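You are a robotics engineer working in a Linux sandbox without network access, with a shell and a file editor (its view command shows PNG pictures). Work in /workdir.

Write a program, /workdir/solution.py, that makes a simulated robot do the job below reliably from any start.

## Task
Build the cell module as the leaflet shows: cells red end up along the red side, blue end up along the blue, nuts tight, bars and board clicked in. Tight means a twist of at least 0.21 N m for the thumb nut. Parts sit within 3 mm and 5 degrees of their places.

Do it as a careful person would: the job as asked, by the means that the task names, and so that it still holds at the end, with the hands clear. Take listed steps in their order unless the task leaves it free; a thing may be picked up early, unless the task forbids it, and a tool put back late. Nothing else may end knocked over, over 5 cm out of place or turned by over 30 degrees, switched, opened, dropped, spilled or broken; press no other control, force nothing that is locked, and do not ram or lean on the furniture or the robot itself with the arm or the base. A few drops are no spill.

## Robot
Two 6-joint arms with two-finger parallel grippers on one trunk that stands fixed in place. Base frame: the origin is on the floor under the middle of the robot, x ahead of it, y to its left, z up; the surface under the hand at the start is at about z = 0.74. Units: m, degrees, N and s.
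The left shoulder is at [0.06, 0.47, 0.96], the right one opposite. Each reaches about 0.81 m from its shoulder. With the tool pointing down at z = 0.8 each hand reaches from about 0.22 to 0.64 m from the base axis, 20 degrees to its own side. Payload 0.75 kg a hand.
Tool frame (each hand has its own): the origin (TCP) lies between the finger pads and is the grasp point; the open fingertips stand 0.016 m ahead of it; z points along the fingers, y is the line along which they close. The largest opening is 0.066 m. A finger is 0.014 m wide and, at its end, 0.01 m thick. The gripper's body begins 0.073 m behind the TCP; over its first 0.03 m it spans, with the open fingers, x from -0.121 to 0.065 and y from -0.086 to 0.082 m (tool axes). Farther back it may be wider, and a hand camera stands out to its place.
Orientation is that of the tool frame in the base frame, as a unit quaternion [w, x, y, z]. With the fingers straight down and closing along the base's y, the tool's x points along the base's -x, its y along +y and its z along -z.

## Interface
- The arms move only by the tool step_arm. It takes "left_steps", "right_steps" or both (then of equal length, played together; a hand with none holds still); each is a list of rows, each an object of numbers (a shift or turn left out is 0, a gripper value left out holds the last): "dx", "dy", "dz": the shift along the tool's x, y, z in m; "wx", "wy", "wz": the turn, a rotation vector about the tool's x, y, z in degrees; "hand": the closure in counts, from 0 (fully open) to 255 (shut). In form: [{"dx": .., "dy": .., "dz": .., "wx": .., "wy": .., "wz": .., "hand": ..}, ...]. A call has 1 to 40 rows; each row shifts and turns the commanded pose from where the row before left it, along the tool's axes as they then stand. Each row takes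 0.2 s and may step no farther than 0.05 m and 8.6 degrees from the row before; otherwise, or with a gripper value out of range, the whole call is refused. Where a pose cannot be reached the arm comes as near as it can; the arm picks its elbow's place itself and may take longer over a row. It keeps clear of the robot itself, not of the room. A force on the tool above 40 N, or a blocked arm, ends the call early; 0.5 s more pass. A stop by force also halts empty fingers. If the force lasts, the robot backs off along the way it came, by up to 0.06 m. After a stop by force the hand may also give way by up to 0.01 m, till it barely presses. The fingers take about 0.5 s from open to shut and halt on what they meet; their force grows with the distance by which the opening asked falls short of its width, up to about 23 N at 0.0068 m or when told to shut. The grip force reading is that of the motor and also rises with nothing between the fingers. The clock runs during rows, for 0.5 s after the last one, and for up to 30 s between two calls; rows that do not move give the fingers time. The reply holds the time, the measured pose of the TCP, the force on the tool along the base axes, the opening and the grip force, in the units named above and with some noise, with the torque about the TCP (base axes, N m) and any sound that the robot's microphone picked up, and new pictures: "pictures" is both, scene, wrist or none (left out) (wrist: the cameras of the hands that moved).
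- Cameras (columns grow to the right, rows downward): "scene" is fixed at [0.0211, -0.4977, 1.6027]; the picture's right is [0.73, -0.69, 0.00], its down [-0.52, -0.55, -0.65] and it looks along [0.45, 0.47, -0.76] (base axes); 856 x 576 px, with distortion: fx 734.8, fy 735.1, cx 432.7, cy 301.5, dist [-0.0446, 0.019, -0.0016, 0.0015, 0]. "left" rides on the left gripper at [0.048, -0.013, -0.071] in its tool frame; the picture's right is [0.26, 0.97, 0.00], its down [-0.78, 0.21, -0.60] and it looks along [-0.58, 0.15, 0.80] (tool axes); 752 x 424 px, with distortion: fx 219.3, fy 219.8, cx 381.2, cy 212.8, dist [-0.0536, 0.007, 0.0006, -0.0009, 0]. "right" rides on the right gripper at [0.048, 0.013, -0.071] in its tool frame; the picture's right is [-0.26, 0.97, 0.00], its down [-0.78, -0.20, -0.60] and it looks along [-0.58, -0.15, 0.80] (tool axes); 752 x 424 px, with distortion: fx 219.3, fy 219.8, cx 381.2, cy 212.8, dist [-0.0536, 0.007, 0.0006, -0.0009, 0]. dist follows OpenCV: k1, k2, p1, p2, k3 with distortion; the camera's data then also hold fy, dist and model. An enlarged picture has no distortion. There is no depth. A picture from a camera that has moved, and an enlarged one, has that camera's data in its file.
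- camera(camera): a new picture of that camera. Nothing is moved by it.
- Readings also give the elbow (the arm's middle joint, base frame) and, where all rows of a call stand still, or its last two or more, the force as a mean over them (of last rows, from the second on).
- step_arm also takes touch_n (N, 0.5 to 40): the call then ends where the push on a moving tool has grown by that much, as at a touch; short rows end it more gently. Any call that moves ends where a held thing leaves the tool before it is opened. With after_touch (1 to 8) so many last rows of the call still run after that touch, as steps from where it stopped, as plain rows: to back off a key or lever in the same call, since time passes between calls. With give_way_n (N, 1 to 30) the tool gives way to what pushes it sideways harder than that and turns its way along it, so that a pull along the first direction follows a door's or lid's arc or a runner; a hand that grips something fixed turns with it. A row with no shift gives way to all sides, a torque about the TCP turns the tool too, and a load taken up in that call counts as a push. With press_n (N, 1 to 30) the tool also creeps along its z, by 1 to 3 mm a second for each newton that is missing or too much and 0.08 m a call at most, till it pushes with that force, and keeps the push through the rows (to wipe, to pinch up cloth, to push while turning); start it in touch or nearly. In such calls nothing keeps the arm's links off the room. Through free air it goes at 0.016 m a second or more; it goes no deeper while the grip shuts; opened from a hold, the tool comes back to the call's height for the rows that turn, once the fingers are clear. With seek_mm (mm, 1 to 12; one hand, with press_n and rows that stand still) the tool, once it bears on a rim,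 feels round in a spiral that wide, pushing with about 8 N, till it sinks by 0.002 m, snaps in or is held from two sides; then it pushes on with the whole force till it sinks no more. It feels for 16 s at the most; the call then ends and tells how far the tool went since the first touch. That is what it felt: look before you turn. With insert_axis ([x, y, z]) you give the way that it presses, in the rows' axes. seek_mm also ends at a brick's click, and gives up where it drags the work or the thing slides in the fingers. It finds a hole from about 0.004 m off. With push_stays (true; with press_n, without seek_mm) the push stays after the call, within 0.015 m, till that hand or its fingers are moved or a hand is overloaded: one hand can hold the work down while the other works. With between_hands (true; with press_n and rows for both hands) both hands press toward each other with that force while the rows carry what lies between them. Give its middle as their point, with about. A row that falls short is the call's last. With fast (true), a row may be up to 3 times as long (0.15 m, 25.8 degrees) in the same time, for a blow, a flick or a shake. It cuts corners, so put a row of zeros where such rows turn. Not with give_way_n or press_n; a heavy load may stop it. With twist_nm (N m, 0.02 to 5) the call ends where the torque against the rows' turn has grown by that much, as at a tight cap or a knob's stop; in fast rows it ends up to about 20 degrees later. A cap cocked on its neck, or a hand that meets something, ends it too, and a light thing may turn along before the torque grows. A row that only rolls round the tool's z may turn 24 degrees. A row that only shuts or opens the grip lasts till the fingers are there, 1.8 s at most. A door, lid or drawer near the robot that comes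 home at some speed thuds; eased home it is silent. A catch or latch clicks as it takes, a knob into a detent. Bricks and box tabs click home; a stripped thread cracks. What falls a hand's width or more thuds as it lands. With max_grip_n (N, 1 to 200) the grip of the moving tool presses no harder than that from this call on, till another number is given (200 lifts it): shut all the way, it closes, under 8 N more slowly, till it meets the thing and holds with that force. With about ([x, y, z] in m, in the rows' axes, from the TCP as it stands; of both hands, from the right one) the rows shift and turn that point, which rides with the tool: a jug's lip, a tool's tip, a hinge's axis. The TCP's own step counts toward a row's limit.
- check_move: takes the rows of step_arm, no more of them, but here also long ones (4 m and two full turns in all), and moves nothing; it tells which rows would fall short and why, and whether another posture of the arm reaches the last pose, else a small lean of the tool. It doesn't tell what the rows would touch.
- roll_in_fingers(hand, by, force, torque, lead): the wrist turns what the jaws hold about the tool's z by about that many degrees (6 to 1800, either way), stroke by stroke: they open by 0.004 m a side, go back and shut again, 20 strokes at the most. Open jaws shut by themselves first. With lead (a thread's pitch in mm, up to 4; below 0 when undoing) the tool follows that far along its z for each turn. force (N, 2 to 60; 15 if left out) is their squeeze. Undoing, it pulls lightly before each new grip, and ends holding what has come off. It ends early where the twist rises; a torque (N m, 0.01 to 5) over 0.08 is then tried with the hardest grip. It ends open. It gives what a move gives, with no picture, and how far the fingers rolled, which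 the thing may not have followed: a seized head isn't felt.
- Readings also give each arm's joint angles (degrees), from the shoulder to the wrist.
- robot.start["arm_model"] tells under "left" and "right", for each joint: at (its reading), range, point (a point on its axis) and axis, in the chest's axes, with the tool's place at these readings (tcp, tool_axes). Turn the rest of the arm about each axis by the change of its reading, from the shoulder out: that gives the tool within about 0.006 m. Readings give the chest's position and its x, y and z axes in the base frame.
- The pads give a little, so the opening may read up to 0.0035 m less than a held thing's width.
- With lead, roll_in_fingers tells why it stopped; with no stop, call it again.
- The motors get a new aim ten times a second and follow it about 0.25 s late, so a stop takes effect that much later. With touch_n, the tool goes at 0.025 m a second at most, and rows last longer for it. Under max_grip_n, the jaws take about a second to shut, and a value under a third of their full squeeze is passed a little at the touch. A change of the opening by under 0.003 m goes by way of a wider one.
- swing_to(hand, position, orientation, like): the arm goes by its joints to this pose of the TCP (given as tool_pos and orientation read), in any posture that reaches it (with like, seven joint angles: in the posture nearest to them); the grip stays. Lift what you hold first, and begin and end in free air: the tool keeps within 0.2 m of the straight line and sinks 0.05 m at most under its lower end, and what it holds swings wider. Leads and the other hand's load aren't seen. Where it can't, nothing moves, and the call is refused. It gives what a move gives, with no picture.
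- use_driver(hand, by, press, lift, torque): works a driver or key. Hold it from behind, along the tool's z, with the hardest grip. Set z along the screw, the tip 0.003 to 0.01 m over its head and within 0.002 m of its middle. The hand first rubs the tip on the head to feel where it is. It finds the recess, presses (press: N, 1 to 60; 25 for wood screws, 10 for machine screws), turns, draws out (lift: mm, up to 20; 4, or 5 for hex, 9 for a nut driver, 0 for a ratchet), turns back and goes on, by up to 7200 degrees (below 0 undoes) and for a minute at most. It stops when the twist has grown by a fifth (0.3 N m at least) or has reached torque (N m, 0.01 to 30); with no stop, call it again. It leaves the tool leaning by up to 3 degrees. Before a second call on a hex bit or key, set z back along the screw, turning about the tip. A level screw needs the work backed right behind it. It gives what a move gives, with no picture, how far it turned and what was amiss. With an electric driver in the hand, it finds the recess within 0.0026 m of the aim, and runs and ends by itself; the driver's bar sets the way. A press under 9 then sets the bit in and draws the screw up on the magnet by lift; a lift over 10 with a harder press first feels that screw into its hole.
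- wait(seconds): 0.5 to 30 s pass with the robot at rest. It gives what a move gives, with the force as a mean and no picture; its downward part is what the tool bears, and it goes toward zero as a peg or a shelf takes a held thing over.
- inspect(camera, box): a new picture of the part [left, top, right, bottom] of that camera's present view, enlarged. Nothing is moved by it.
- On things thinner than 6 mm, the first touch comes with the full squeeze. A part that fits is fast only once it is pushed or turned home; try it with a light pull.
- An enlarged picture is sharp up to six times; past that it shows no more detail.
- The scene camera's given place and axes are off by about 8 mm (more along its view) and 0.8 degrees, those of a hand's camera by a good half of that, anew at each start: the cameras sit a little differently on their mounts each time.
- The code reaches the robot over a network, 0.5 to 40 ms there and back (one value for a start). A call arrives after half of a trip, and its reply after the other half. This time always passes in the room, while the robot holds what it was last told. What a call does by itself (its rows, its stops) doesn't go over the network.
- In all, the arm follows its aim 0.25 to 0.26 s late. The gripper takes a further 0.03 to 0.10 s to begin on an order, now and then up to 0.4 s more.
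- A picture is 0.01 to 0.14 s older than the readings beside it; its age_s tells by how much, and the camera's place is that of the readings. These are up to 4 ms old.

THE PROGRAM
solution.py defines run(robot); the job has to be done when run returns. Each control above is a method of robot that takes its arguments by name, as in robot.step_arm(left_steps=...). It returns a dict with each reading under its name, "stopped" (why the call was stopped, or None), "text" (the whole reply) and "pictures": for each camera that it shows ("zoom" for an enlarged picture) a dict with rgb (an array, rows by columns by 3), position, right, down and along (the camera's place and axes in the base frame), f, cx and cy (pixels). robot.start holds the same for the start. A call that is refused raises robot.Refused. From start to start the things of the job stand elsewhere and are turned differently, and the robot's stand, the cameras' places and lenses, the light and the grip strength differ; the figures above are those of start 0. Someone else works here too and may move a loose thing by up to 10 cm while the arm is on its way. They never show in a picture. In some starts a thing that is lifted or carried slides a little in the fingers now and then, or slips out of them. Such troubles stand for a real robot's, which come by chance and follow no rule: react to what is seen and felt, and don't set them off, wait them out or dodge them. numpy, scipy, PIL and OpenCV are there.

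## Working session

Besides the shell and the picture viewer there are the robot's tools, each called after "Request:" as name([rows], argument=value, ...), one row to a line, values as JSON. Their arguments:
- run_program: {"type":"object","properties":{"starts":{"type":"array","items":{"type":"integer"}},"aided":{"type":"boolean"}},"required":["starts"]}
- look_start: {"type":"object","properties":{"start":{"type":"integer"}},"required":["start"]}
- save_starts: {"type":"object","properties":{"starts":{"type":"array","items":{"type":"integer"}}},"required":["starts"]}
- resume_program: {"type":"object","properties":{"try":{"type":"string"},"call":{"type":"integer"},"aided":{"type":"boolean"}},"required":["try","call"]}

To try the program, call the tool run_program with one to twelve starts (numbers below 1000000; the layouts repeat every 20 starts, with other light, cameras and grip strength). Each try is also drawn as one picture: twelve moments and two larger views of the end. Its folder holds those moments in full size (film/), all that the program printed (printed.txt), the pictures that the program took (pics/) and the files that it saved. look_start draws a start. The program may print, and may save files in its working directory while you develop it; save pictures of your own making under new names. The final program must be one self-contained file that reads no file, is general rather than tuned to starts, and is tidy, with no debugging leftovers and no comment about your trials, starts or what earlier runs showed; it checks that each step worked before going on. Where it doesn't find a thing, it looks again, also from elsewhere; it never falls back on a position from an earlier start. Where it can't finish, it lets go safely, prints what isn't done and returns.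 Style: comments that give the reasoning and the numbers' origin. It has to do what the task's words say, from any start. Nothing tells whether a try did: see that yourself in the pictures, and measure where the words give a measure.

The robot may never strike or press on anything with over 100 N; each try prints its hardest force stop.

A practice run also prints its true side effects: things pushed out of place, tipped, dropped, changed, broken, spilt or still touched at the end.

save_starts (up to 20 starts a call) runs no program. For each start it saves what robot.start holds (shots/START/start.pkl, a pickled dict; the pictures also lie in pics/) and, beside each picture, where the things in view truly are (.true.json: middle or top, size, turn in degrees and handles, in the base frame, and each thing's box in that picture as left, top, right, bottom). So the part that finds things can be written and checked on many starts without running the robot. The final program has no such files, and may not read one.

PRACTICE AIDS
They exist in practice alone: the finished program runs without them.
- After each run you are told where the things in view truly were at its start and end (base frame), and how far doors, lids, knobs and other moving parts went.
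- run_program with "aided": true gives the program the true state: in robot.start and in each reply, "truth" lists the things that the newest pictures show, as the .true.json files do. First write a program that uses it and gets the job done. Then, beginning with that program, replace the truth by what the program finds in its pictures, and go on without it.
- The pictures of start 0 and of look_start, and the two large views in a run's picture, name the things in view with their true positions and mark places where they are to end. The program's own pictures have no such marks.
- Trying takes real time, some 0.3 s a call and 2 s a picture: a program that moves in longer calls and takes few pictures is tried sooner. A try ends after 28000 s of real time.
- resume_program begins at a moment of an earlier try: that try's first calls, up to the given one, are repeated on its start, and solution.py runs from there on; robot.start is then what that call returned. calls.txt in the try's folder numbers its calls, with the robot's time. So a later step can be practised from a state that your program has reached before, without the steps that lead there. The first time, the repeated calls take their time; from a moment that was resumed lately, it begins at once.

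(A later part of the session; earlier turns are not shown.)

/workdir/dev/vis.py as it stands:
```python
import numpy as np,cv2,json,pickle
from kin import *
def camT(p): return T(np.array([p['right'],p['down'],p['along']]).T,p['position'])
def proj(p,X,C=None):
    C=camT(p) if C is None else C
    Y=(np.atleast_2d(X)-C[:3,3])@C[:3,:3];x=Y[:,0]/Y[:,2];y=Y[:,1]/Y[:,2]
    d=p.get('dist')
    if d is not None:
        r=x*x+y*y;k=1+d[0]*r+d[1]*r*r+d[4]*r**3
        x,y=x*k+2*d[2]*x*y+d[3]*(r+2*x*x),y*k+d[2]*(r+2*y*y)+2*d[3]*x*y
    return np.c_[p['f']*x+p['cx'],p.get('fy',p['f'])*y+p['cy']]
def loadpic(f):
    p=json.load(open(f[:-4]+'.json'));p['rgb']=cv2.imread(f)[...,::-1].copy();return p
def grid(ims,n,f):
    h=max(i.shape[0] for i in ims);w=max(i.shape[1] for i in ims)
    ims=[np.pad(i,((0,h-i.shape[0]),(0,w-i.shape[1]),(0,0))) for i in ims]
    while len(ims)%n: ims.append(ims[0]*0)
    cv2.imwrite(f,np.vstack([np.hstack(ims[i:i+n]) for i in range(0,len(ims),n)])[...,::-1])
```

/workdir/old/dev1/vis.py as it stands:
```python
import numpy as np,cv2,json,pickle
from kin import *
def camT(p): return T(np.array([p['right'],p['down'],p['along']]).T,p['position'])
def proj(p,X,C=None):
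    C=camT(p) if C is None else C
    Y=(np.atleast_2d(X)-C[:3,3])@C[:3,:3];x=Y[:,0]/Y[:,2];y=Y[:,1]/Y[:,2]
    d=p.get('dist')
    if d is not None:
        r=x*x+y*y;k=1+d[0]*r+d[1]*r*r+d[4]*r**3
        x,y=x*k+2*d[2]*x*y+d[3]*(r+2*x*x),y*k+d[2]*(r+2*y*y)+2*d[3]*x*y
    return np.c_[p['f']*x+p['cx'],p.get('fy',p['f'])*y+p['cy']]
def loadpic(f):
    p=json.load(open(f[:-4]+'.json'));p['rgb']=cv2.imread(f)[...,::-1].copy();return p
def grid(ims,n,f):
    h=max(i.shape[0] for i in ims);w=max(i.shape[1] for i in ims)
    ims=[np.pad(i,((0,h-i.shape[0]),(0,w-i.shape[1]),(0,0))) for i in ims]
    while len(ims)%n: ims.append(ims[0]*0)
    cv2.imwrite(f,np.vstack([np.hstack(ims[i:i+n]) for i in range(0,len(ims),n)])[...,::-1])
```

```bash
cd /workdir; for i in 0 3 6; do echo == $i; sed -n '/lack/,$p' runs/008_start$i/log.txt | cut -c1-330; done; tail -42 runs/008_start0/spy.txt | cut -c1-170
```

```text
== 0
lack {}
CHECKPOINT 24
24 t=80 plan strip 0.3566 2.773 inf
24 t=80 left -8
   look#27 3 
   look#29 2 strip=0.64/0.92/1.0 
31 t=91 took strip [-0.4 0.5 0.4|-0.2 0.0 0.2] (0.1 -0.6 -0.3) 0.0246
   look#37 3 strip=0.82/0.83/0.7 
   look#39 2 strip=0.97/0.92/0.6 
43 t=113 above [0.3 -1.2 -13.6|-0.1 -0.1 0.2]
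  !#44 left joints allow a turn about the tool's z of: [310.0, -30.0] / the left tool went since the first touch: [0.0001, -0.0021, -0.0036] / stopped in row 8 (left hand): it sank and bears again, or is held from two sides; the commanded pose is now the measured one
44 t=122 left joints allow a turn about the tool's z of: [310.0, -30.0] / the left tool went since the first touch: [0.0001, -0.0021, -0.0036] / stopped in row 8 (left hand): it sank and bears again, or is held from two sides; the commanded pose is now the measured one [0.2 0.6 -3.0|-0.1 -0.2 0.2]
   look#45 2 strip=0.86/0.91/0.6 
45 t=122 in [-1.6 -1.7 -5.3|-1.7 0.6 -0.0]
   look#49 3 
49 t=126 left [-0.5 0.7 -5.1|1.3 -0.4 -0.2]
CHECKPOINT 49
49 t=126 plan cell 1.711 2.438 inf
49 t=126 right 16
   look#55 9 strip=0.25/0.31/0.5 
   look#57 4 strip=0.39/0.76/0.3 
59 t=158 took cell [0.5 -1.0 -0.9|-0.3 0.3 -0.0] (0.7 -1.1 0.8) 0.02
   look#64 3 strip=0.58/0.92/0.7 cell=0.91/0.35/0.7 
   look#66 3 strip=0.42/0.99/0.3 cell=0.94/0.95/0.6 
68 t=173 above [-0.2 -0.1 -17.5|-0.2 -0.0 -0.1]
  !#69 right joints allow a turn about the tool's z of: [300.0, -40.0] / the right tool went since the first touch: [-0.0006, -0.0063, -0.0147] / stopped in row 8 (right hand): it sank and bears again, or is held from two sides; the commanded pose is now the measured one
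69 t=186 right joints allow a turn about the tool's z of: [300.0, -40.0] / the right tool went since the first touch: [-0.0006, -0.0063, -0.0147] / stopped in row 8 (right hand): it sank and bears again, or is held from two sides; the commanded pose is now the measured one [-1.5 3.7 -1.6|-1.7 0.9 -0.7]
   look#70 3 top=0.68/0.83/0.2 cell=0.69/0.71/0.5 
70 t=186 in [-4.7 1.8 -1.9|-0.4 2.3 -0.5]
   look#74 3 strip=0.46/0.96/0.6 
74 t=191 left [-4.6 1.7 -1.5|0.3 3.3 -0.3]
CHECKPOINT 74
74 t=191 plan cell inf inf inf
Traceback (most recent call last):
  File "solution.py", line 12, in run
    checkpoint(job);job.fill(seat)
                    ~~~~~~~~^^^^^^
  File "/workdir/src/p9_job.py", line 217, in fill
    self.note(arm.side, grasp.tilt)
              ^^^^^^^^
AttributeError: 'NoneType' object has no attribute 'side'

== 3
lack {}
CHECKPOINT 24
24 t=77 plan strip 0.3324 inf 11.29
24 t=77 left 40 (520.0 -30.0 740.0)
   look#27 2 
   look#29 1 
32 t=93 took strip [-1.5 1.2 -4.0|0.3 0.4 -0.1] (0.1 0.8 0.3) 0.0246
   look#37 3 holder=0.64/0.93/0.3 strip=0.60/0.56/0.5 
39 t=109 left joints allow a turn about the tool's z of: [100.0, -240.0] [-3.4 2.6 0.3|1.0 0.7 -0.1]
   look#43 6 leaflet=0.61/0.43/0.2 
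CHECKPOINT 43
43 t=112 plan strip 0.3325 5.787 7.561
43 t=112 right -24
   look#49 7 
   look#51 2 strip=0.64/0.86/1.0 
55 t=144 took strip [2.3 3.0 6.1|0.6 -0.7 -0.1] (6.1 4.2 -8.5) 0.0246
   look#60 3 strip=0.98/0.99/0.5 
   look#62 3 strip=0.95/0.98/0.5 
66 t=162 above [-0.5 -0.2 -13.8|-0.2 0.4 -0.2]
  !#67 right joints allow a turn about the tool's z of: [170.0, -180.0] / the right tool went since the first touch: [-0.0013, -0.001, -0.0051] / stopped in row 8 (right hand): it sank and bears again, or is held from two sides; the commanded pose is now the measured one
67 t=174 right joints allow a turn about the tool's z of: [170.0, -180.0] / the right tool went since the first touch: [-0.0013, -0.001, -0.0051] / stopped in row 8 (right hand): it sank and bears again, or is held from two sides; the commanded pose is now the measured one [-0.8 -0.3 -7.6|-0.8 0.9 -0.5]
   look#68 3 strip=1.00/0.91/0.5 
68 t=174 in [-2.8 -1.8 -8.2|-3.4 5.0 -0.2]
   look#72 3 
72 t=178 left [-3.6 -2.8 -10.9|-3.9 6.8 -1.0]
CHECKPOINT 72
72 t=178 plan cell 2.242 2.242 inf
72 t=178 right 8
   look#76 6 
   look#78 5 
80 t=193 took cell [0.1 0.1 -1.8|-0.1 0.3 0.1] (0.1 -0.0 1.8) 0.0199
  !#82 right joints allow a turn about the tool's z of: [170.0, -170.0] / stopped in row 2 (right hand): the held thing left the tool; the commanded pose is now the measured one
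Traceback (most recent call last):
  File "solution.py", line 12, in run
    checkpoint(job);job.fill(seat)
                    ~~~~~~~~^^^^^^
  File "/workdir/src/p9_job.py", line 219, in fill
    self.insert(arm, seat, target)
    ~~~~~~~~~~~^^^^^^^^^^^^^^^^^^^
  File "/workdir/src/p9_job.py", line 152, in insert
    arm.travel(aim(aside), high)
    ~~~~~~~~~~^^^^^^^^^^^^^^^^^^
  File "/workdir/src/p7_arm.py", line 200, in travel
    self.rise()
    ~~~~~~~~~^^
  File "/workdir/src/p7_arm.py", line 188, in rise
    self.descend(self.tool.pose, TRAVEL - self.tool.pose[2, 3], 0, pace=0.02)
    ~~~~~~~~~~~~^^^^^^^^^^^^^^^^^^^^^^^^^^^^^^^^^^^^^^^^^^^^^^^^^^^^^^^^^^^^^
  File "/workdir/src/p7_arm.py", line 194, in descend
    self.trace([self.solve(nudged(self.lifted(base, start + t * (to - start)), offset * max(1 - 2 * t, 0)))
    ~~~~~~~~~~^^^^^^^^^^^^^^^^^^^^^^^^^^^^^^^^^^^^^^^^^^^^^^^^^^^^^^^^^^^^^^^^^^^^^^^^^^^^^^^^^^^^^^^^^^^^^
  File "/workdir/src/p7_arm.py", line 106, in trace
    self.send(commands, hand)
    ~~~~~~~~~^^^^^^^^^^^^^^^^
  File "/workdir/src/p7_arm.py", line 94, in send
    raise Trouble(f"the {self.side} arm was stopped: {self.reply['stopped']}")
core.Trouble: the right arm was stopped: stopped in row 2 (right hand): the held thing left the tool; the commanded pose is now the measured one

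== 6
lack {}
CHECKPOINT 24
24 t=79 plan strip 0.3843 0.5538 inf
24 t=79 right 0
   look#28 4 leaflet=0.66/0.88/0.2 
   look#30 2 strip=0.63/0.89/1.0 
32 t=102 took strip [0.0 -0.3 2.1|0.4 -0.1 -0.4] (-0.2 -0.1 -2.1) 0.0246
   look#37 4 strip=0.61/0.82/0.7 
   look#39 2 strip=0.56/0.65/0.7 
40 t=118 above [-0.0 0.5 -18.1|-0.1 0.0 -0.0]
  !#41 right joints allow a turn about the tool's z of: [220.0, -130.0] / the right tool went since the first touch: [-0.0028, -0.0086, -0.0067] / stopped in row 8 (right hand): it sank and bears again, or is held from two sides; the commanded pose is now the measured one
41 t=131 right joints allow a turn about the tool's z of: [220.0, -130.0] / the right tool went since the first touch: [-0.0028, -0.0086, -0.0067] / stopped in row 8 (right hand): it sank and bears again, or is held from two sides; the commanded pose is now the measured one [2.5 8.7 -10.7|-1.0 0.7 -0.4]
   look#42 1 strip=0.42/0.77/0.7 
42 t=131 in [0.3 8.5 -11.0|-0.9 0.3 -0.4]
   look#46 5 
46 t=135 left [1.4 14.7 -14.4|10.5 -0.8 -0.2]
CHECKPOINT 46
46 t=135 plan cell 1.681 2.455 inf
46 t=135 right 24
   look#50 8 
   look#52 7 
56 t=151 took cell [0.2 -0.9 -2.8|-0.1 0.2 -0.2] (-2.3 -0.1 -1.7) 0.0199
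   look#61 5 strip=0.60/0.92/0.7 cell=0.93/0.81/0.8 
   look#63 4 cell=0.96/0.88/0.8 
66 t=166 above [0.2 0.3 -16.0|0.1 -0.0 0.0]
67 t=184 right joints allow a turn about the tool's z of: [80.0, -260.0] / the right tool went since the first touch: [-0.0024, -0.003, -0.0008] [0.9 1.8 -1.0|-1.1 1.2 3.1]
   look#68 3 cell=0.71/0.77/0.6 
68 t=184 in [4.0 -0.4 -1.1|-1.4 -2.1 3.2]
   look#72 8 strip=0.68/0.70/0.3 
72 t=188 left [3.8 -0.3 -1.3|-0.4 -2.5 3.3]
CHECKPOINT 72
72 t=188 plan cell inf inf inf
Traceback (most recent call last):
  File "solution.py", line 12, in run
    checkpoint(job);job.fill(seat)
                    ~~~~~~~~^^^^^^
  File "/workdir/src/p9_job.py", line 217, in fill
    self.note(arm.side, grasp.tilt)
              ^^^^^^^^
AttributeError: 'NoneType' object has no attribute 'side'

  #17 t=63 step_arm l 8  [0.5279, 0.1099, 0.9972] F [-4.0, 2.8, 1.0] w 0.0661 left joints allow a turn about the tool's z of: [140.0, -200.0]
  #19 t=68 step_arm l 18  [0.5428, 0.3004, 1.0032] F [16.6, -5.6, 0.7] w 0.0661 left joints allow a turn about the tool's z of: [220.0, -120.0]
  #21 t=72 step_arm l 11  [0.4277, 0.2701, 1.0127] F [14.5, -8.3, 2.3] w 0.0661 left joints allow a turn about the tool's z of: [280.0, -60.0]
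  #23 t=80 step_arm l 34  [0.4688, 0.1467, 0.9629] F [-14.2, 11.5, -3.4] w 0.0661 left joints allow a turn about the tool's z of: [90.0, -250.0]
  #25 t=83 step_arm l 7  [0.5261, 0.1016, 0.9501] F [-4.8, 4.8, 1.4] w 0.0661 left joints allow a turn about the tool's z of: [80.0, -260.0]
  #26 t=85 step_arm l 4  [0.5239, 0.1021, 0.8884] F [-17.6, 15.7, -2.0] w 0.0661 left joints allow a turn about the tool's z of: [80.0, -260.0]
  #28 t=88 step_arm l 8  [0.5251, 0.1053, 0.8099] F [-16.2, 14.7, 1.2] w 0.0382 left joints allow a turn about the tool's z of: [80.0, -260.0]
  #30 t=90 step_arm l 6  [0.5256, 0.1013, 0.7799] F [-2.7, 2.5, 3.3] w 0.0382 left joints allow a turn about the tool's z of: [80.0, -260.0]
  #31 t=91 step_arm l 1  [0.5256, 0.1012, 0.7797] F [-5.5, 4.8, 5.8] w 0.0246 left joints allow a turn about the tool's z of: [80.0, -260.0]
  #32 t=92 step_arm l 5  [0.5264, 0.0995, 0.8038] F [20.5, -19.6, -8.0] w 0.0246 left joints allow a turn about the tool's z of: [80.0, -260.0]
  #33 t=95 step_arm l 10  [0.524, 0.102, 0.9475] F [-12.6, 12.3, -6.4] w 0.0246 left joints allow a turn about the tool's z of: [80.0, -260.0]
  #34 t=104 step_arm l 40  [0.3628, -0.0316, 0.9447] F [-0.1, -1.0, -5.0] w 0.0246 left joints allow a turn about the tool's z of: [310.0, -40.0]
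  #35 t=105 step_arm l 3  [0.3543, -0.0368, 0.9427] F [14.9, -25.1, 1.4] w 0.0246 left joints allow a turn about the tool's z of: [320.0, -20.0]
  #36 t=107 step_arm l 8  [0.357, -0.0418, 0.8279] F [0.2, -0.8, 2.9] w 0.0246 left joints allow a turn about the tool's z of: [320.0, -30.0]
  #38 t=109 step_arm l 3  [0.3543, -0.0423, 0.7998] F [-1.5, 2.7, 1.0] w 0.0246 left joints allow a turn about the tool's z of: [320.0, -30.0]
  #40 t=110 step_arm l 1  [0.3551, -0.0442, 0.7995] F [-9.2, 17.1, 0.7] w 0.0246 left joints allow a turn about the tool's z of: [320.0, -30.0]
  #41 t=111 step_arm l 1  [0.3528, -0.0416, 0.7941] F [2.7, -3.9, 1.6] w 0.0249 left joints allow a turn about the tool's z of: [310.0, -30.0]
  #42 t=112 step_arm l 1  [0.3529, -0.0413, 0.7937] F [0.6, -0.7, 3.3] w 0.0245 left joints allow a turn about the tool's z of: [320.0, -30.0]
  #43 t=113 step_arm l 1  [0.3537, -0.0406, 0.7925] F [3.7, -7.2, 4.3] w 0.0247 left joints allow a turn about the tool's z of: [320.0, -30.0]
  #44 t=122 step_arm l 8 {'press_n': 6, 'seek_mm': 4} [0.3539, -0.0423, 0.7818] F [7.9, -13.8, 2.8] w 0.0245 left joints allow a turn about the tool's z of: [310.0, -30.0
  #46 t=124 step_arm l 1  [0.3539, -0.0424, 0.7819] F [-0.5, 2.1, 0.0] w 0.0304 left joints allow a turn about the tool's z of: [310.0, -30.0]
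  #47 t=125 step_arm l 6  [0.3572, -0.0486, 0.8321] F [1.4, -2.6, -7.2] w 0.0304 left joints allow a turn about the tool's z of: [320.0, -30.0]
  #48 t=126 swing_to l 0  [0.3567, -0.0469, 0.8275] F [0.1, 0.0, 4.1] w 0.0304 
  #50 t=132 step_arm l 8  [0.3575, -0.047, 0.9427] F [-6.1, 9.6, -5.5] w 0.0304 left joints allow a turn about the tool's z of: [320.0, -20.0]
  #51 t=140 step_arm l 38  [0.2748, 0.4227, 1.0316] F [7.7, -3.2, 3.9] w 0.0304 left joints allow a turn about the tool's z of: [180.0, -170.0]
  #52 t=148 step_arm r 40  [0.342, 0.0611, 0.9527] F [-10.3, -21.8, -4.5] w 0.066 right joints allow a turn about the tool's z of: [150.0, -190.0]
  #53 t=150 step_arm r 3  [0.3238, 0.0841, 0.9403] F [-10.6, -25.2, -4.4] w 0.066 right joints allow a turn about the tool's z of: [150.0, -190.0]
  #54 t=151 step_arm r 3  [0.33, 0.0835, 0.9085] F [12.0, 28.8, 0.3] w 0.066 right joints allow a turn about the tool's z of: [150.0, -190.0]
  #56 t=154 step_arm r 8  [0.3265, 0.0866, 0.8447] F [0.3, 0.4, 4.9] w 0.0338 right joints allow a turn about the tool's z of: [150.0, -200.0]
  #58 t=157 step_arm r 6  [0.326, 0.0864, 0.8077] F [1.0, 4.0, 3.8] w 0.0338 right joints allow a turn about the tool's z of: [150.0, -200.0]
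  #59 t=158 step_arm r 1  [0.326, 0.0863, 0.8073] F [-0.1, -1.3, 4.8] w 0.02 right joints allow a turn about the tool's z of: [150.0, -200.0]
  #60 t=159 step_arm r 5  [0.3241, 0.0849, 0.8291] F [-0.6, 1.7, -9.0] w 0.02 right joints allow a turn about the tool's z of: [150.0, -200.0]
  #61 t=161 step_arm r 8  [0.3237, 0.0828, 0.9509] F [-10.7, -26.2, -5.5] w 0.02 right joints allow a turn about the tool's z of: [150.0, -190.0]
  #62 t=167 step_arm r 27  [0.3848, -0.081, 0.9527] F [14.8, 14.1, -0.4] w 0.02 right joints allow a turn about the tool's z of: [300.0, -40.0]
  #63 t=169 step_arm r 4  [0.3835, -0.0821, 0.8924] F [3.4, 3.3, 4.5] w 0.02 right joints allow a turn about the tool's z of: [300.0, -40.0]
  #65 t=171 step_arm r 6  [0.381, -0.078, 0.8348] F [3.0, 2.2, 4.1] w 0.02 right joints allow a turn about the tool's z of: [300.0, -40.0]
  #67 t=173 step_arm r 1  [0.3782, -0.0783, 0.83] F [14.9, 15.4, -3.3] w 0.02 right joints allow a turn about the tool's z of: [300.0, -40.0]
  #68 t=173 step_arm r 1  [0.3775, -0.0787, 0.8293] F [16.0, 16.5, -7.1] w 0.02 right joints allow a turn about the tool's z of: [300.0, -40.0]
  #69 t=186 step_arm r 8 {'press_n': 6, 'seek_mm': 4} [0.3777, -0.0841, 0.8133] F [3.1, 2.6, 1.9] w 0.02 right joints allow a turn about the tool's z of: [300.0, -40.0] /
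  #71 t=188 step_arm r 1  [0.3779, -0.084, 0.8133] F [2.8, 2.9, 0.6] w 0.0261 right joints allow a turn about the tool's z of: [300.0, -40.0]
  #72 t=190 step_arm r 6  [0.3807, -0.0808, 0.8594] F [1.3, 2.3, -7.1] w 0.0261 right joints allow a turn about the tool's z of: [300.0, -40.0]
  #73 t=191 swing_to r 0  [0.3801, -0.0812, 0.8563] F [0.7, 1.1, 3.1] w 0.0261 
```

```bash
cd /workdir && cat > dev/o.py <<'E'
import sys,cv2,numpy as np,glob
from vis import grid
d=glob.glob(f'/workdir/runs/{sys.argv[1]}_start{sys.argv[2]}')[0]
ims=[cv2.imread(f'{d}/o{int(n):04d}.jpg')[...,::-1] for n in sys.argv[3:]]
grid(ims,2,'/workdir/v/a.png')
E
python dev/o.py 008 0 29 39 45 49 66 74; ls runs/006_start0; cat dev/t8.py | head -20
```

```text
calls.txt
film
film.png
log.pkl
pics
printed.txt
solution.py
from tv import *
from scipy.optimize import least_squares
S=pickle.load(open('dev/sc.pkl','rb'))
C={1:[(557,236),(657,407),(841,237),(668,96)],4:[(165,358),(276,216),(175,79),(3,192)]}
ims=[]
for i,c in C.items():
    P,f,cc,rgb=S[i]
    def pr(X): l=(X-P[:3,3])@P[:3,:3];return cc+f*l[...,:2]/l[...,2:]
    def M(x): return pose(rz(x[2])@ry(x[3]),[x[0],x[1],.742])
    def cor(x): return apply(M(x),[(0,x[4]/2,0),(0,-x[4]/2,0),(0,-x[4]/2,x[5]),(0,x[4]/2,x[5])])
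    s=least_squares(lambda x:(pr(cor(x))-c).ravel(),[.7,0,0,.5,.4,.3]);x=s.x;print(i,x[:2],x[2:4]/DEG,x[4:],s.fun)
    y,z=np.meshgrid(np.arange(.25,-.25,-.0007),np.arange(.33,-.02,-.0007));u=pr(apply(M(x),np.stack([0*y,y,z],-1))).astype('f4')
    im=cv2.remap(rgb,u,None,cv2.INTER_CUBIC)
    for k in np.arange(-.2,.21,.05): cv2.line(im,(int((.25-k)/.0007),0),(int((.25-k)/.0007),12),(0,255,0))
    ims.append(im)
grid(ims,2,'v/a.png')
```

View /workdir/v/a.png

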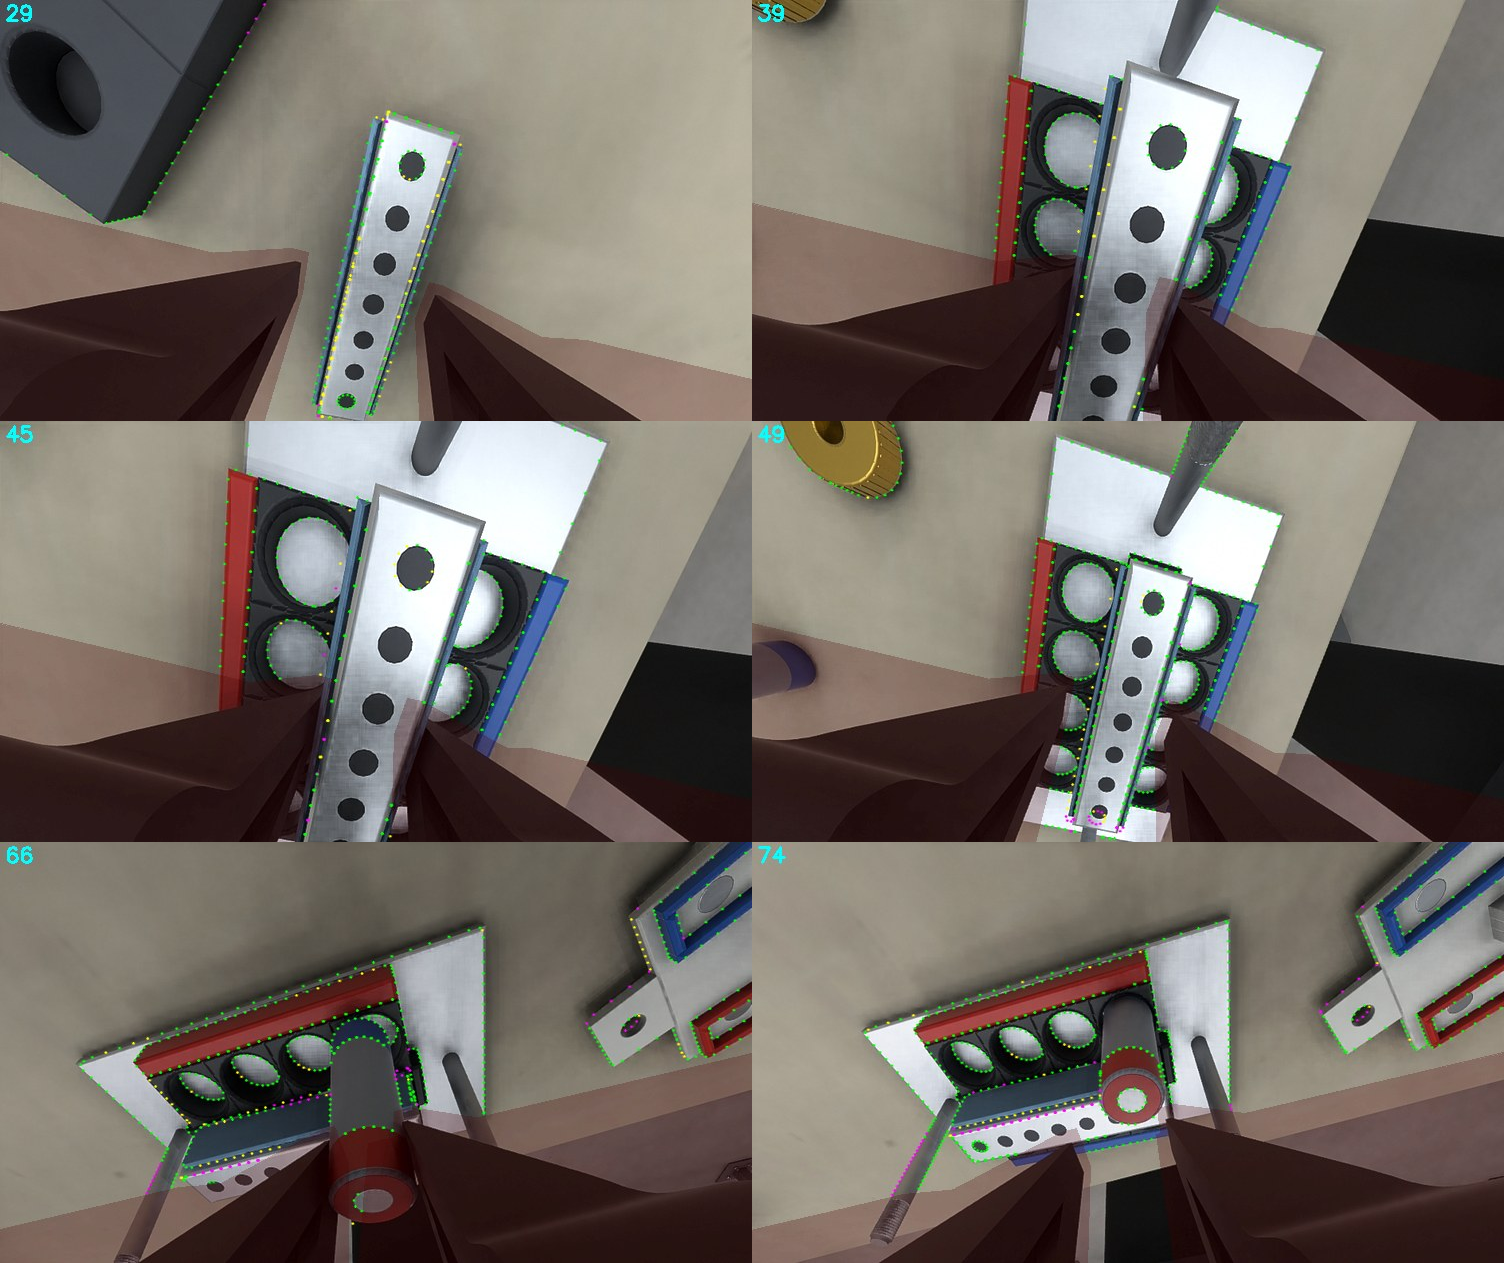

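```bash
cd /workdir; wc -l src/*.py dev/*.py; cat solution.py; cat dev/harness.py dev/core.py
```

```text
    93 src/p1_geom.py
   170 src/p2_shapes.py
   310 src/p3_view.py
    78 src/p4_kin.py
   302 src/p5_map.py
    67 src/p6_eye.py
   240 src/p7_arm.py
   163 src/p8_plan.py
   219 src/p9_job.py
     3 dev/core.py
    20 dev/d1.py
    27 dev/dims.py
     6 dev/ed.py
    55 dev/fing.py
    68 dev/harness.py
    51 dev/kin.py
    42 dev/meas.py
     5 dev/o.py
    22 dev/q1.py
     9 dev/q2.py
    18 dev/s1.py
    23 dev/s2.py
    15 dev/s3.py
    10 dev/s4.py
    10 dev/s5.py
    16 dev/s6.py
     9 dev/t1.py
    16 dev/t2.py
    60 dev/t3.py
    35 dev/t4.py
    23 dev/t5.py
    12 dev/t6.py
    10 dev/t7.py
    16 dev/t8.py
    38 dev/tv.py
    18 dev/vis.py
  2279 total
import sys
sys.path.insert(0,'/workdir/dev')
from harness import *
def run(robot):
    job=begin(robot)
    try:
        job.survey();log('lack',{k:job.world.lacks(k) for k in SHAPES if job.world.lacks(k)})
        for step in job.steps[:2]:
            for seat in step[:2]:
                for _ in range(3):
                    if seat.part is None:
                        checkpoint(job);job.fill(seat)
        checkpoint(job)
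    except Exception: log(traceback.format_exc())
"""dev-only: logging robot, overlays, checkpoints"""
import sys,time,pickle,os,traceback,re
sys.path.insert(0,'/workdir/dev')
os.environ['OMP_NUM_THREADS']=os.environ['OPENBLAS_NUM_THREADS']='1'
import core
from core import *
LOG=None
def fmt(x):
    if isinstance(x,np.ndarray) and x.shape==(6,): return '[%.1f %.1f %.1f|%.1f %.1f %.1f]'%tuple(x*[1e3,1e3,1e3,57.3,57.3,57.3])
    if isinstance(x,np.ndarray) and x.shape==(3,): return '(%.1f %.1f %.1f)'%tuple(x*1e3)
    if isinstance(x,float): return '%.4g'%x
    if isinstance(x,str) and 'clock' in x: return short(x)
    return str(x)
def short(t): return ' / '.join(l for l in t.split('\n') if l.strip() and not re.match(r'(left_|right_|chest|clock)',l))[:400]
def log(*a): print(*map(fmt,a),file=LOG,flush=True)
class Spy:
    def __init__(s,r,n=0): s.r=r;s.start=r.start;s.Refused=r.Refused;s.n=n;s.clock=0
    def __getattr__(s,name):
        f=getattr(s.r,name)
        def g(**k):
            s.n+=1;r=f(**k);s.clock=r.get('clock',s.clock)
            if name not in('inspect',):
                side=k.get('hand') or ('left' if 'left_steps' in k else 'right')
                o={a:b for a,b in k.items() if not a.endswith('_steps') and a not in('position','orientation','like','insert_axis','hand')}
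                t=short(r['text'])
                print('  #%d t=%.0f'%(s.n,s.clock),name,side[0],len(k.get(side+'_steps',[])),o or '',r[side+'_tool_pos'],'F',r[side+'_ft_force'],'w',r[side+'_grip_width'],t,file=CALLS,flush=True)
                if 'ound' in t or r['stopped']: log('  !#%d'%s.n,t)
            return r
        return g
M=[];R=[]
def marks(o):
    if not len(o.points) or not hasattr(o,'weights'): return np.zeros((0,3))
    m=o.misses()[0];return np.c_[o.view.project(apply(o.solid.pose,o.points)),np.where(o.weights>0,np.where(abs(m)<1.5,0,1),2)]
def report(self,view,part,o,ag,shown,me):
    new=getattr(part,'score',0)
    if part is not None: part.score=0
    if not new or ag>.7: M.append(marks(o))
    if part is not None and (new and ag>.7 or not new and (ag<.7 or me<.5 or part.parent is not None and not isinstance(part.parent,Part))): R.append('%s%s=%.2f/%.2f/%.1f'%('+'*bool(new),part.kind,ag,me,shown))
Map.report=report
_study=Map.study;SPY=[None]
def study(self,view,*a,**k):
    before=self.parts();r=_study(self,view,*a,**k)
    im=view.rgb.copy();im[view.free==0]=im[view.free==0]//4*3+(20,0,0)
    for m in M:
        for x,y,c in m: cv2.circle(im,(int(x*16),int(y*16)),11,[(0,255,0),(255,255,0),(255,0,255)][int(c)],-1,cv2.LINE_AA,4)
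    cv2.putText(im,str(SPY[0].n),(5,20),0,.7,(0,255,255),2)
    cv2.imwrite('o%04d.jpg'%SPY[0].n,im[...,::-1],[1,88])
    gone=[p.kind for p in before if p not in self.parts()]
    log('   look#%d'%SPY[0].n,len(r),*R,('GONE',gone) if gone else '');M.clear();R.clear();return r
Map.study=study
Job.note=lambda self,*a:log('%d t=%.0f'%(SPY[0].n,SPY[0].clock),*a)
class P(pickle.Pickler):
    def persistent_id(s,o):
        if isinstance(o,Spy): return 'robot'
        if isinstance(o,Shape): return ('shape',[k for k in SHAPES if SHAPES[k] is o][0])
        if isinstance(o,Grasp): return ('grasp',o.kind,grasps(o.kind).index(o))
class U(pickle.Unpickler):
    def persistent_load(s,i): return SPY[0] if i=='robot' else SHAPES[i[1]] if i[0]=='shape' else grasps(i[1])[i[2]]
def checkpoint(job):
    t=job.world.templates;job.world.templates={}
    for a in job.arms: a.reply={k:v for k,v in a.reply.items() if k!='pictures'}
    P(open('ck%04d.pkl'%SPY[0].n,'wb')).dump(job);job.world.templates=t;log('CHECKPOINT',SPY[0].n)
def begin(robot,resume=None):
    global LOG,CALLS
    LOG=open('log.txt','w');CALLS=open('spy.txt','w');SPY[0]=Spy(robot)
    if resume:
        SPY[0].n=int(re.search(r'ck(\d+)',resume).group(1));return U(open('/workdir/runs/'+resume,'rb')).load()
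    return Job(SPY[0])
import glob
for _f in sorted(glob.glob('/workdir/src/p*.py')): exec(compile(open(_f).read(),_f,'exec'))
np.set_printoptions(precision=4,suppress=True,linewidth=200)
```

```bash
cd /workdir; cat src/p1_geom.py src/p2_shapes.py
```

```text
import functools
import itertools

import cv2
import numpy as np
from scipy.spatial.transform import Rotation

cv2.setNumThreads(1)
MM = 1e-3
DEG = np.pi / 180
TABLE = 0.74
EYE = np.eye(3)
UP = EYE[2]
inv = np.linalg.inv
norm = np.linalg.norm


# ---------------------------------------------------------------- poses

def turn(vector):
    return cv2.Rodrigues(np.asarray(vector, float))[0]


def turn_of(matrix):
    return Rotation.from_matrix(matrix).as_rotvec()


def rx(a):
    return turn([a, 0, 0])


def ry(a):
    return turn([0, a, 0])


def rz(a):
    return turn([0, 0, a])


def pose(rotation=EYE, place=(0, 0, 0)):
    m = np.eye(4)
    m[:3, :3], m[:3, 3] = rotation, place
    return m


def shift(x=0.0, y=0.0, z=0.0):
    return pose(EYE, (x, y, z))


def apply(m, points):
    return np.asarray(points) @ m[:3, :3].T + m[:3, 3]


def nudged(m, d):
    """Pose m shifted by d[:3] and turned by d[3:] about its own origin, in the outer axes."""
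    return pose(turn(d[3:]) @ m[:3, :3], m[:3, 3] + d[:3])


def gap(a, b):
    """The nudge that takes pose b to pose a."""
    return np.r_[a[:3, 3] - b[:3, 3], turn_of(a[:3, :3] @ b[:3, :3].T)]


def yaw_of(m):
    return np.arctan2(m[1, 0], m[0, 0])


def wrap(a):
    return (a + np.pi) % (2 * np.pi) - np.pi


def unit(v):
    return v / np.maximum(norm(v, axis=-1, keepdims=True), 1e-12)


def spread(*sigmas):
    return np.diag(np.square(sigmas))


def root(covariance):
    values, vectors = np.linalg.eigh(covariance)
    return vectors * np.sqrt(np.maximum(values, 0))


def carry(lever):
    """Takes a nudge of a rigid body about one point to the same nudge about a point lever away."""
    m = np.eye(6)
    m[:3, 3:] = np.cross(EYE, lever).T
    return m


def both(rotation):
    return np.kron(np.eye(2), rotation)


# ---------------------------------------------------------------- shapes of the parts

WOOD, RED, BLUE, GOLD, GREEN, PAD, BLACK, SLATE, GREY, METAL, WHITE, COPPER, DOT, HIDDEN = range(14)


class Shape:
    """A part as boxes (colour, x0, x1, y0, y1, z0, z1), upright cylinders (colour, x, y, r, z0, z1)
    and bores (x, y, r, z0, z1) through them, all given in mm, with its origin under its middle."""

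    def __init__(self, boxes=(), cylinders=(), bores=()):
        boxes = np.array(boxes, float).reshape(-1, 7)
        cylinders = np.array(cylinders, float).reshape(-1, 6)
        self.colours = np.r_[boxes[:, 0], cylinders[:, 0]].astype(int)
        self.low = np.minimum(boxes[:, 1::2], boxes[:, 2::2]) * MM
        self.high = np.maximum(boxes[:, 1::2], boxes[:, 2::2]) * MM
        self.cylinders = cylinders[:, 1:] * MM
        self.bores = np.array(bores, float).reshape(-1, 5) * MM
        self.points, self.tangents, self.tints = self._edges()
        self.skin = self.edges_from((1, 0.3, 0))[0]
        self.middle = (self.points.min(0) + self.points.max(0)) / 2
        self.radius = norm(self.points - self.middle, axis=1).max() + MM

    def _edges(self):
        points, tangents, tints = [], [], []
        for low, high, colour in zip(self.low, self.high, self.colours):
            for axis in range(3):
                n = int(np.clip((high[axis] - low[axis]) / (3 * MM), 2, 24))
                for ends in itertools.product((low, high), repeat=2):
                    p = np.empty((n, 3))
                    p[:, axis] = low[axis] + (high[axis] - low[axis]) * (np.arange(n) + 0.5) / n
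                    for k in (0, 1):
                        p[:, (axis + 1 + k) % 3] = ends[k][(axis + 1 + k) % 3]
                    points.append(p)
                    tangents.append(np.tile(EYE[axis], (n, 1)))
                    tints += [colour] * n
        colours = [*self.colours[len(self.low):], *[METAL] * len(self.bores)]
        for (x, y, r, z0, z1), colour in zip(np.r_[self.cylinders, self.bores], colours):
            a = np.linspace(0, 2 * np.pi, 28 if r > 8 * MM else 12, endpoint=False) + 0.1
            for z in (z0, z1) if z1 - z0 > 0.5 * MM else (z1,):
                points.append(np.c_[x + r * np.cos(a), y + r * np.sin(a), z + 0 * a])
                tangents.append(np.c_[-np.sin(a), np.cos(a), 0 * a])
                tints += [colour] * len(a)
        return np.concatenate(points), np.concatenate(tangents), np.array(tints)

    def edges_from(self, eye):
        """Points and tangents on the fixed edges and on the cylinders' outlines as seen from eye."""
        points, tangents = [self.points], [self.tangents]
        for x, y, r, z0, z1 in self.cylinders:
            away = np.hypot(eye[0] - x, eye[1] - y)
            n = int((z1 - z0) / (2.5 * MM))
            if n and away > 1.05 * r:
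                z = z0 + (z1 - z0) * (np.arange(n) + 0.5) / n
                for side in (-1, 1):
                    a = np.arctan2(eye[1] - y, eye[0] - x) + side * np.arccos(r / away)
                    points.append(np.c_[x + r * np.cos(a) + 0 * z, y + r * np.sin(a) + 0 * z, z])
                    tangents.append(np.tile(UP, (n, 1)))
        return np.concatenate(points), np.concatenate(tangents)

    @staticmethod
    def _span_in_cylinders(rows, eye, rays):
        ox, oy = eye[0] - rows[:, 0], eye[1] - rows[:, 1]
        a = rays[:, :1] ** 2 + rays[:, 1:2] ** 2
        b = rays[:, :1] * ox + rays[:, 1:2] * oy
        root = np.sqrt(np.maximum(b * b - a * (ox * ox + oy * oy - rows[:, 2] ** 2), 0))
        t0, t1 = (rows[:, 3] - eye[2]) / rays[:, 2:], (rows[:, 4] - eye[2]) / rays[:, 2:]
        return (np.maximum((-b - root) / a, np.minimum(t0, t1)),
                np.minimum((-b + root) / a, np.maximum(t0, t1)))

    def cast(self, eye, rays):
        """Distance (inf for a miss) and colour of the first surface along each unit ray."""
        rays = np.where(np.abs(rays) < 1e-7, 1e-7, rays)
        enter, leave = self._span_in_cylinders(self.cylinders, eye, rays)
        if len(self.low):
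            t0, t1 = (self.low - eye) / rays[:, None], (self.high - eye) / rays[:, None]
            enter = np.c_[np.minimum(t0, t1).max(2), enter]
            leave = np.c_[np.maximum(t0, t1).min(2), leave]
        for start, end in zip(*(t.T for t in self._span_in_cylinders(self.bores, eye, rays))):
            k = np.flatnonzero(end > start)
            inside = (enter[k] > start[k, None] - 1e-6) & (enter[k] < end[k, None])
            enter[k] = np.where(inside, end[k, None], enter[k])
        enter[(enter > leave - 1e-7) | (enter < 0)] = np.inf
        first = enter.argmin(1)
        return enter[np.arange(len(rays)), first], self.colours[first]

    def distance(self, points):
        """How far each point lies outside the part (bores count as solid)."""
        p = points[:, None]
        c = self.cylinders
        to_boxes = norm(np.maximum(np.maximum(self.low - p, p - self.high), 0), axis=2)
        to_cylinders = np.hypot(np.maximum(norm(p[..., :2] - c[:, :2], axis=2) - c[:, 2], 0),
                                np.maximum(np.maximum(c[:, 3] - p[..., 2], p[..., 2] - c[:, 4]), 0))
        return np.c_[to_boxes, to_cylinders].min(1)


SIDES = (-1, 1)
POLES = ((-1, RED), (1, BLUE))
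SOCKETS_X, SOCKETS_Y, STUDS_X, FRAMES_Y = (-39, -13, 13, 39), 24, 70, 27.5


def bar_shape(colour):
    return Shape([(COPPER, -50, 50, -7, 7, 0, 3), (colour, -50, 50, -7, 7, 3, 10.4)],
                 [(colour, 0, 0, 6.4, 10.4, 25.6), (COPPER, 0, 0, 2.6, 25.6, 30.5)])


# Sizes as measured on enlarged pictures of the parts. The holders have their red side at -y.
SHAPES = {
    "holder": Shape(
        [(METAL, -85, 85, -45, 45, 0, 5.7)]
        + [(BLACK, -52, 52, s * 10.4, s * 38, 5.7, 18.8) for s in SIDES]
        + [(BLACK, s * 50.5, s * 56, -10.4, 10.4, 5.7, 18.8) for s in SIDES]
        + [(c, -52, 52, s * 38, s * 44.5, 5.7, 18.8) for s, c in POLES],
        [(METAL, s * STUDS_X, 0, 3.9, 5.7, 96) for s in SIDES],
        [(x, s * SOCKETS_Y, 11, 5.7, 18.8) for s in SIDES for x in SOCKETS_X]),
    "top": Shape(
        [(WHITE, -57.6, 57.6, -38.8, 38.8, 8, 12.9), (HIDDEN, -52, 52, -37.3, 37.3, 0, 8),
         (WHITE, -82, 82, -14, 14, 8, 12.9), (WHITE, -25, 25, -6.8, 6.8, 12.9, 31.6),
         (HIDDEN, -20.8, 20.8, -2.2, 2.2, 31.6, 31.7)]
        + [(c, -53.4, 53.4, s * y, s * (y + 3), 12.9, 17.7) for s, c in POLES for y in (17, 35)]
        + [(c, t * 50.4, t * 53.4, s * 20, s * 35, 12.9, 17.7) for s, c in POLES for t in SIDES],
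        [], [(s * STUDS_X, 0, 4.5, 8, 12.9) for s in SIDES]),
    "rack": Shape([(SLATE, -100, 100, -55, 55, 0, 21.7)], [],
                  [(x, s * 27.5, 11.7, 5, 21.7) for x in (-75, -25, 25, 75) for s in SIDES]),
    # An A3 card; it is known by the plan of the module that is printed at its lower right.
    "leaflet": Shape(
        [(HIDDEN, -210, 210, 0, 299, -3, 0), (WHITE, 12, 186, 4, 84, 0, 0.05), (GREY, 34, 164, 10, 77, 0, 0.1),
         (RED, 60, 138.5, 11, 30, 0, 0.2), (BLUE, 60, 138.5, 57, 76, 0, 0.2)],
        [(GOLD, x, 43.5, 12, 0, 0.2) for x in (46.8, 151.8)]),
    # The strip's upright metal faces mirror the table.
    "strip": Shape([(WOOD, -49.3, 49.3, -9, 9, 0, 43.6), (METAL, -49.3, 49.3, -9, 9, 43.6, 43.8)]
                   + [(PAD, -48, 48, s * 9, s * 12.4, 18, 39) for s in SIDES],
                   [(DOT if abs(i) == 3 else HIDDEN, i * 13.33, 0, 3.3, 43.8, 43.9) for i in range(-3, 4)]),
    "red bar": bar_shape(RED),
    "blue bar": bar_shape(BLUE),
    "board": Shape([(GREEN, -20, 20, -2, 2, 0, 35.3), (HIDDEN, -8, 8, -3.7, 3.7, 9, 28.3)]),
    "stand": Shape([(SLATE, -34, 34, -20, 20, 0, 4.9)]
                   + [(SLATE, -26, 26, s * 2.5, s * 8, 4.9, 15) for s in SIDES]
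                   + [(SLATE, s * 20.5, s * 26, -2.5, 2.5, 4.9, 15) for s in SIDES]),
    "nut": Shape([], [(GOLD, 0, 0, 15.2, 5.4, 18.4), (HIDDEN, 0, 0, 12, 0, 5.4),
                      (HIDDEN, 0, 0, 4.5, 18.4, 18.5)]),
    "cell": Shape([], [(BLUE, 0, 0, 10.35, 0, 13), (GREY, 0, 0, 10.35, 13, 56), (RED, 0, 0, 10.35, 56, 69.5),
                       (METAL, 0, 0, 4.6, 69.5, 69.6), (METAL, 0, 0, 4.6, -0.1, 0)]),
}
COUNTS = {kind: {"cell": 8, "nut": 2}.get(kind, 1) for kind in SHAPES}
ROUND = ("cell", "nut")
CELL_LENGTH = 69.6 * MM
RACK_FLOOR = 5 * MM
COLLAR = Shape([(SLATE, -30, 30, -15, 15, 0, 15)])


def lying(rotation, height):
    return pose(rotation, (0, 0, height * MM))


# The ways a part can rest on the table, the one in which it is laid out first, each with the colour
# that gives it away and a point (mm, in the part's frame) where that colour shows from above.
RESTS = {
    "leaflet": [(lying(rx(60 * DEG), 2), BLUE, (99, 66, 0))],
    "holder": [(shift(), RED, (0, -41, 19))],
    "top": [(shift(), RED, (0, -36, 18))],
    "rack": [(shift(), SLATE, (0, 0, 22))],
    "strip": [(shift(), PAD, (0, 11, 36)), (lying(rx(90 * DEG), 11), PAD, (0, 12, 28))],
    "red bar": [(shift(), RED, (25, 0, 10)), (lying(rx(90 * DEG), 7), RED, (25, 7, 7))],
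    "blue bar": [(shift(), BLUE, (25, 0, 10)), (lying(rx(90 * DEG), 7), BLUE, (25, 7, 7))],
    "board": [(lying(EYE, 6), GREEN, (14, 0, 33)), (lying(rx(90 * DEG), 3.5), GREEN, (14, 2, 18))],
    "nut": [(shift(), GOLD, (0, 0, 18)), (lying(rx(180 * DEG), 18.5), GOLD, (0, 0, 5))],
    "cell": [(shift(), RED, (0, 0, 68)), (lying(rx(180 * DEG), 69.6), BLUE, (0, 0, 2)),
             (lying(rx(90 * DEG), 10.5), RED, (0, 8, 63))],
}
```

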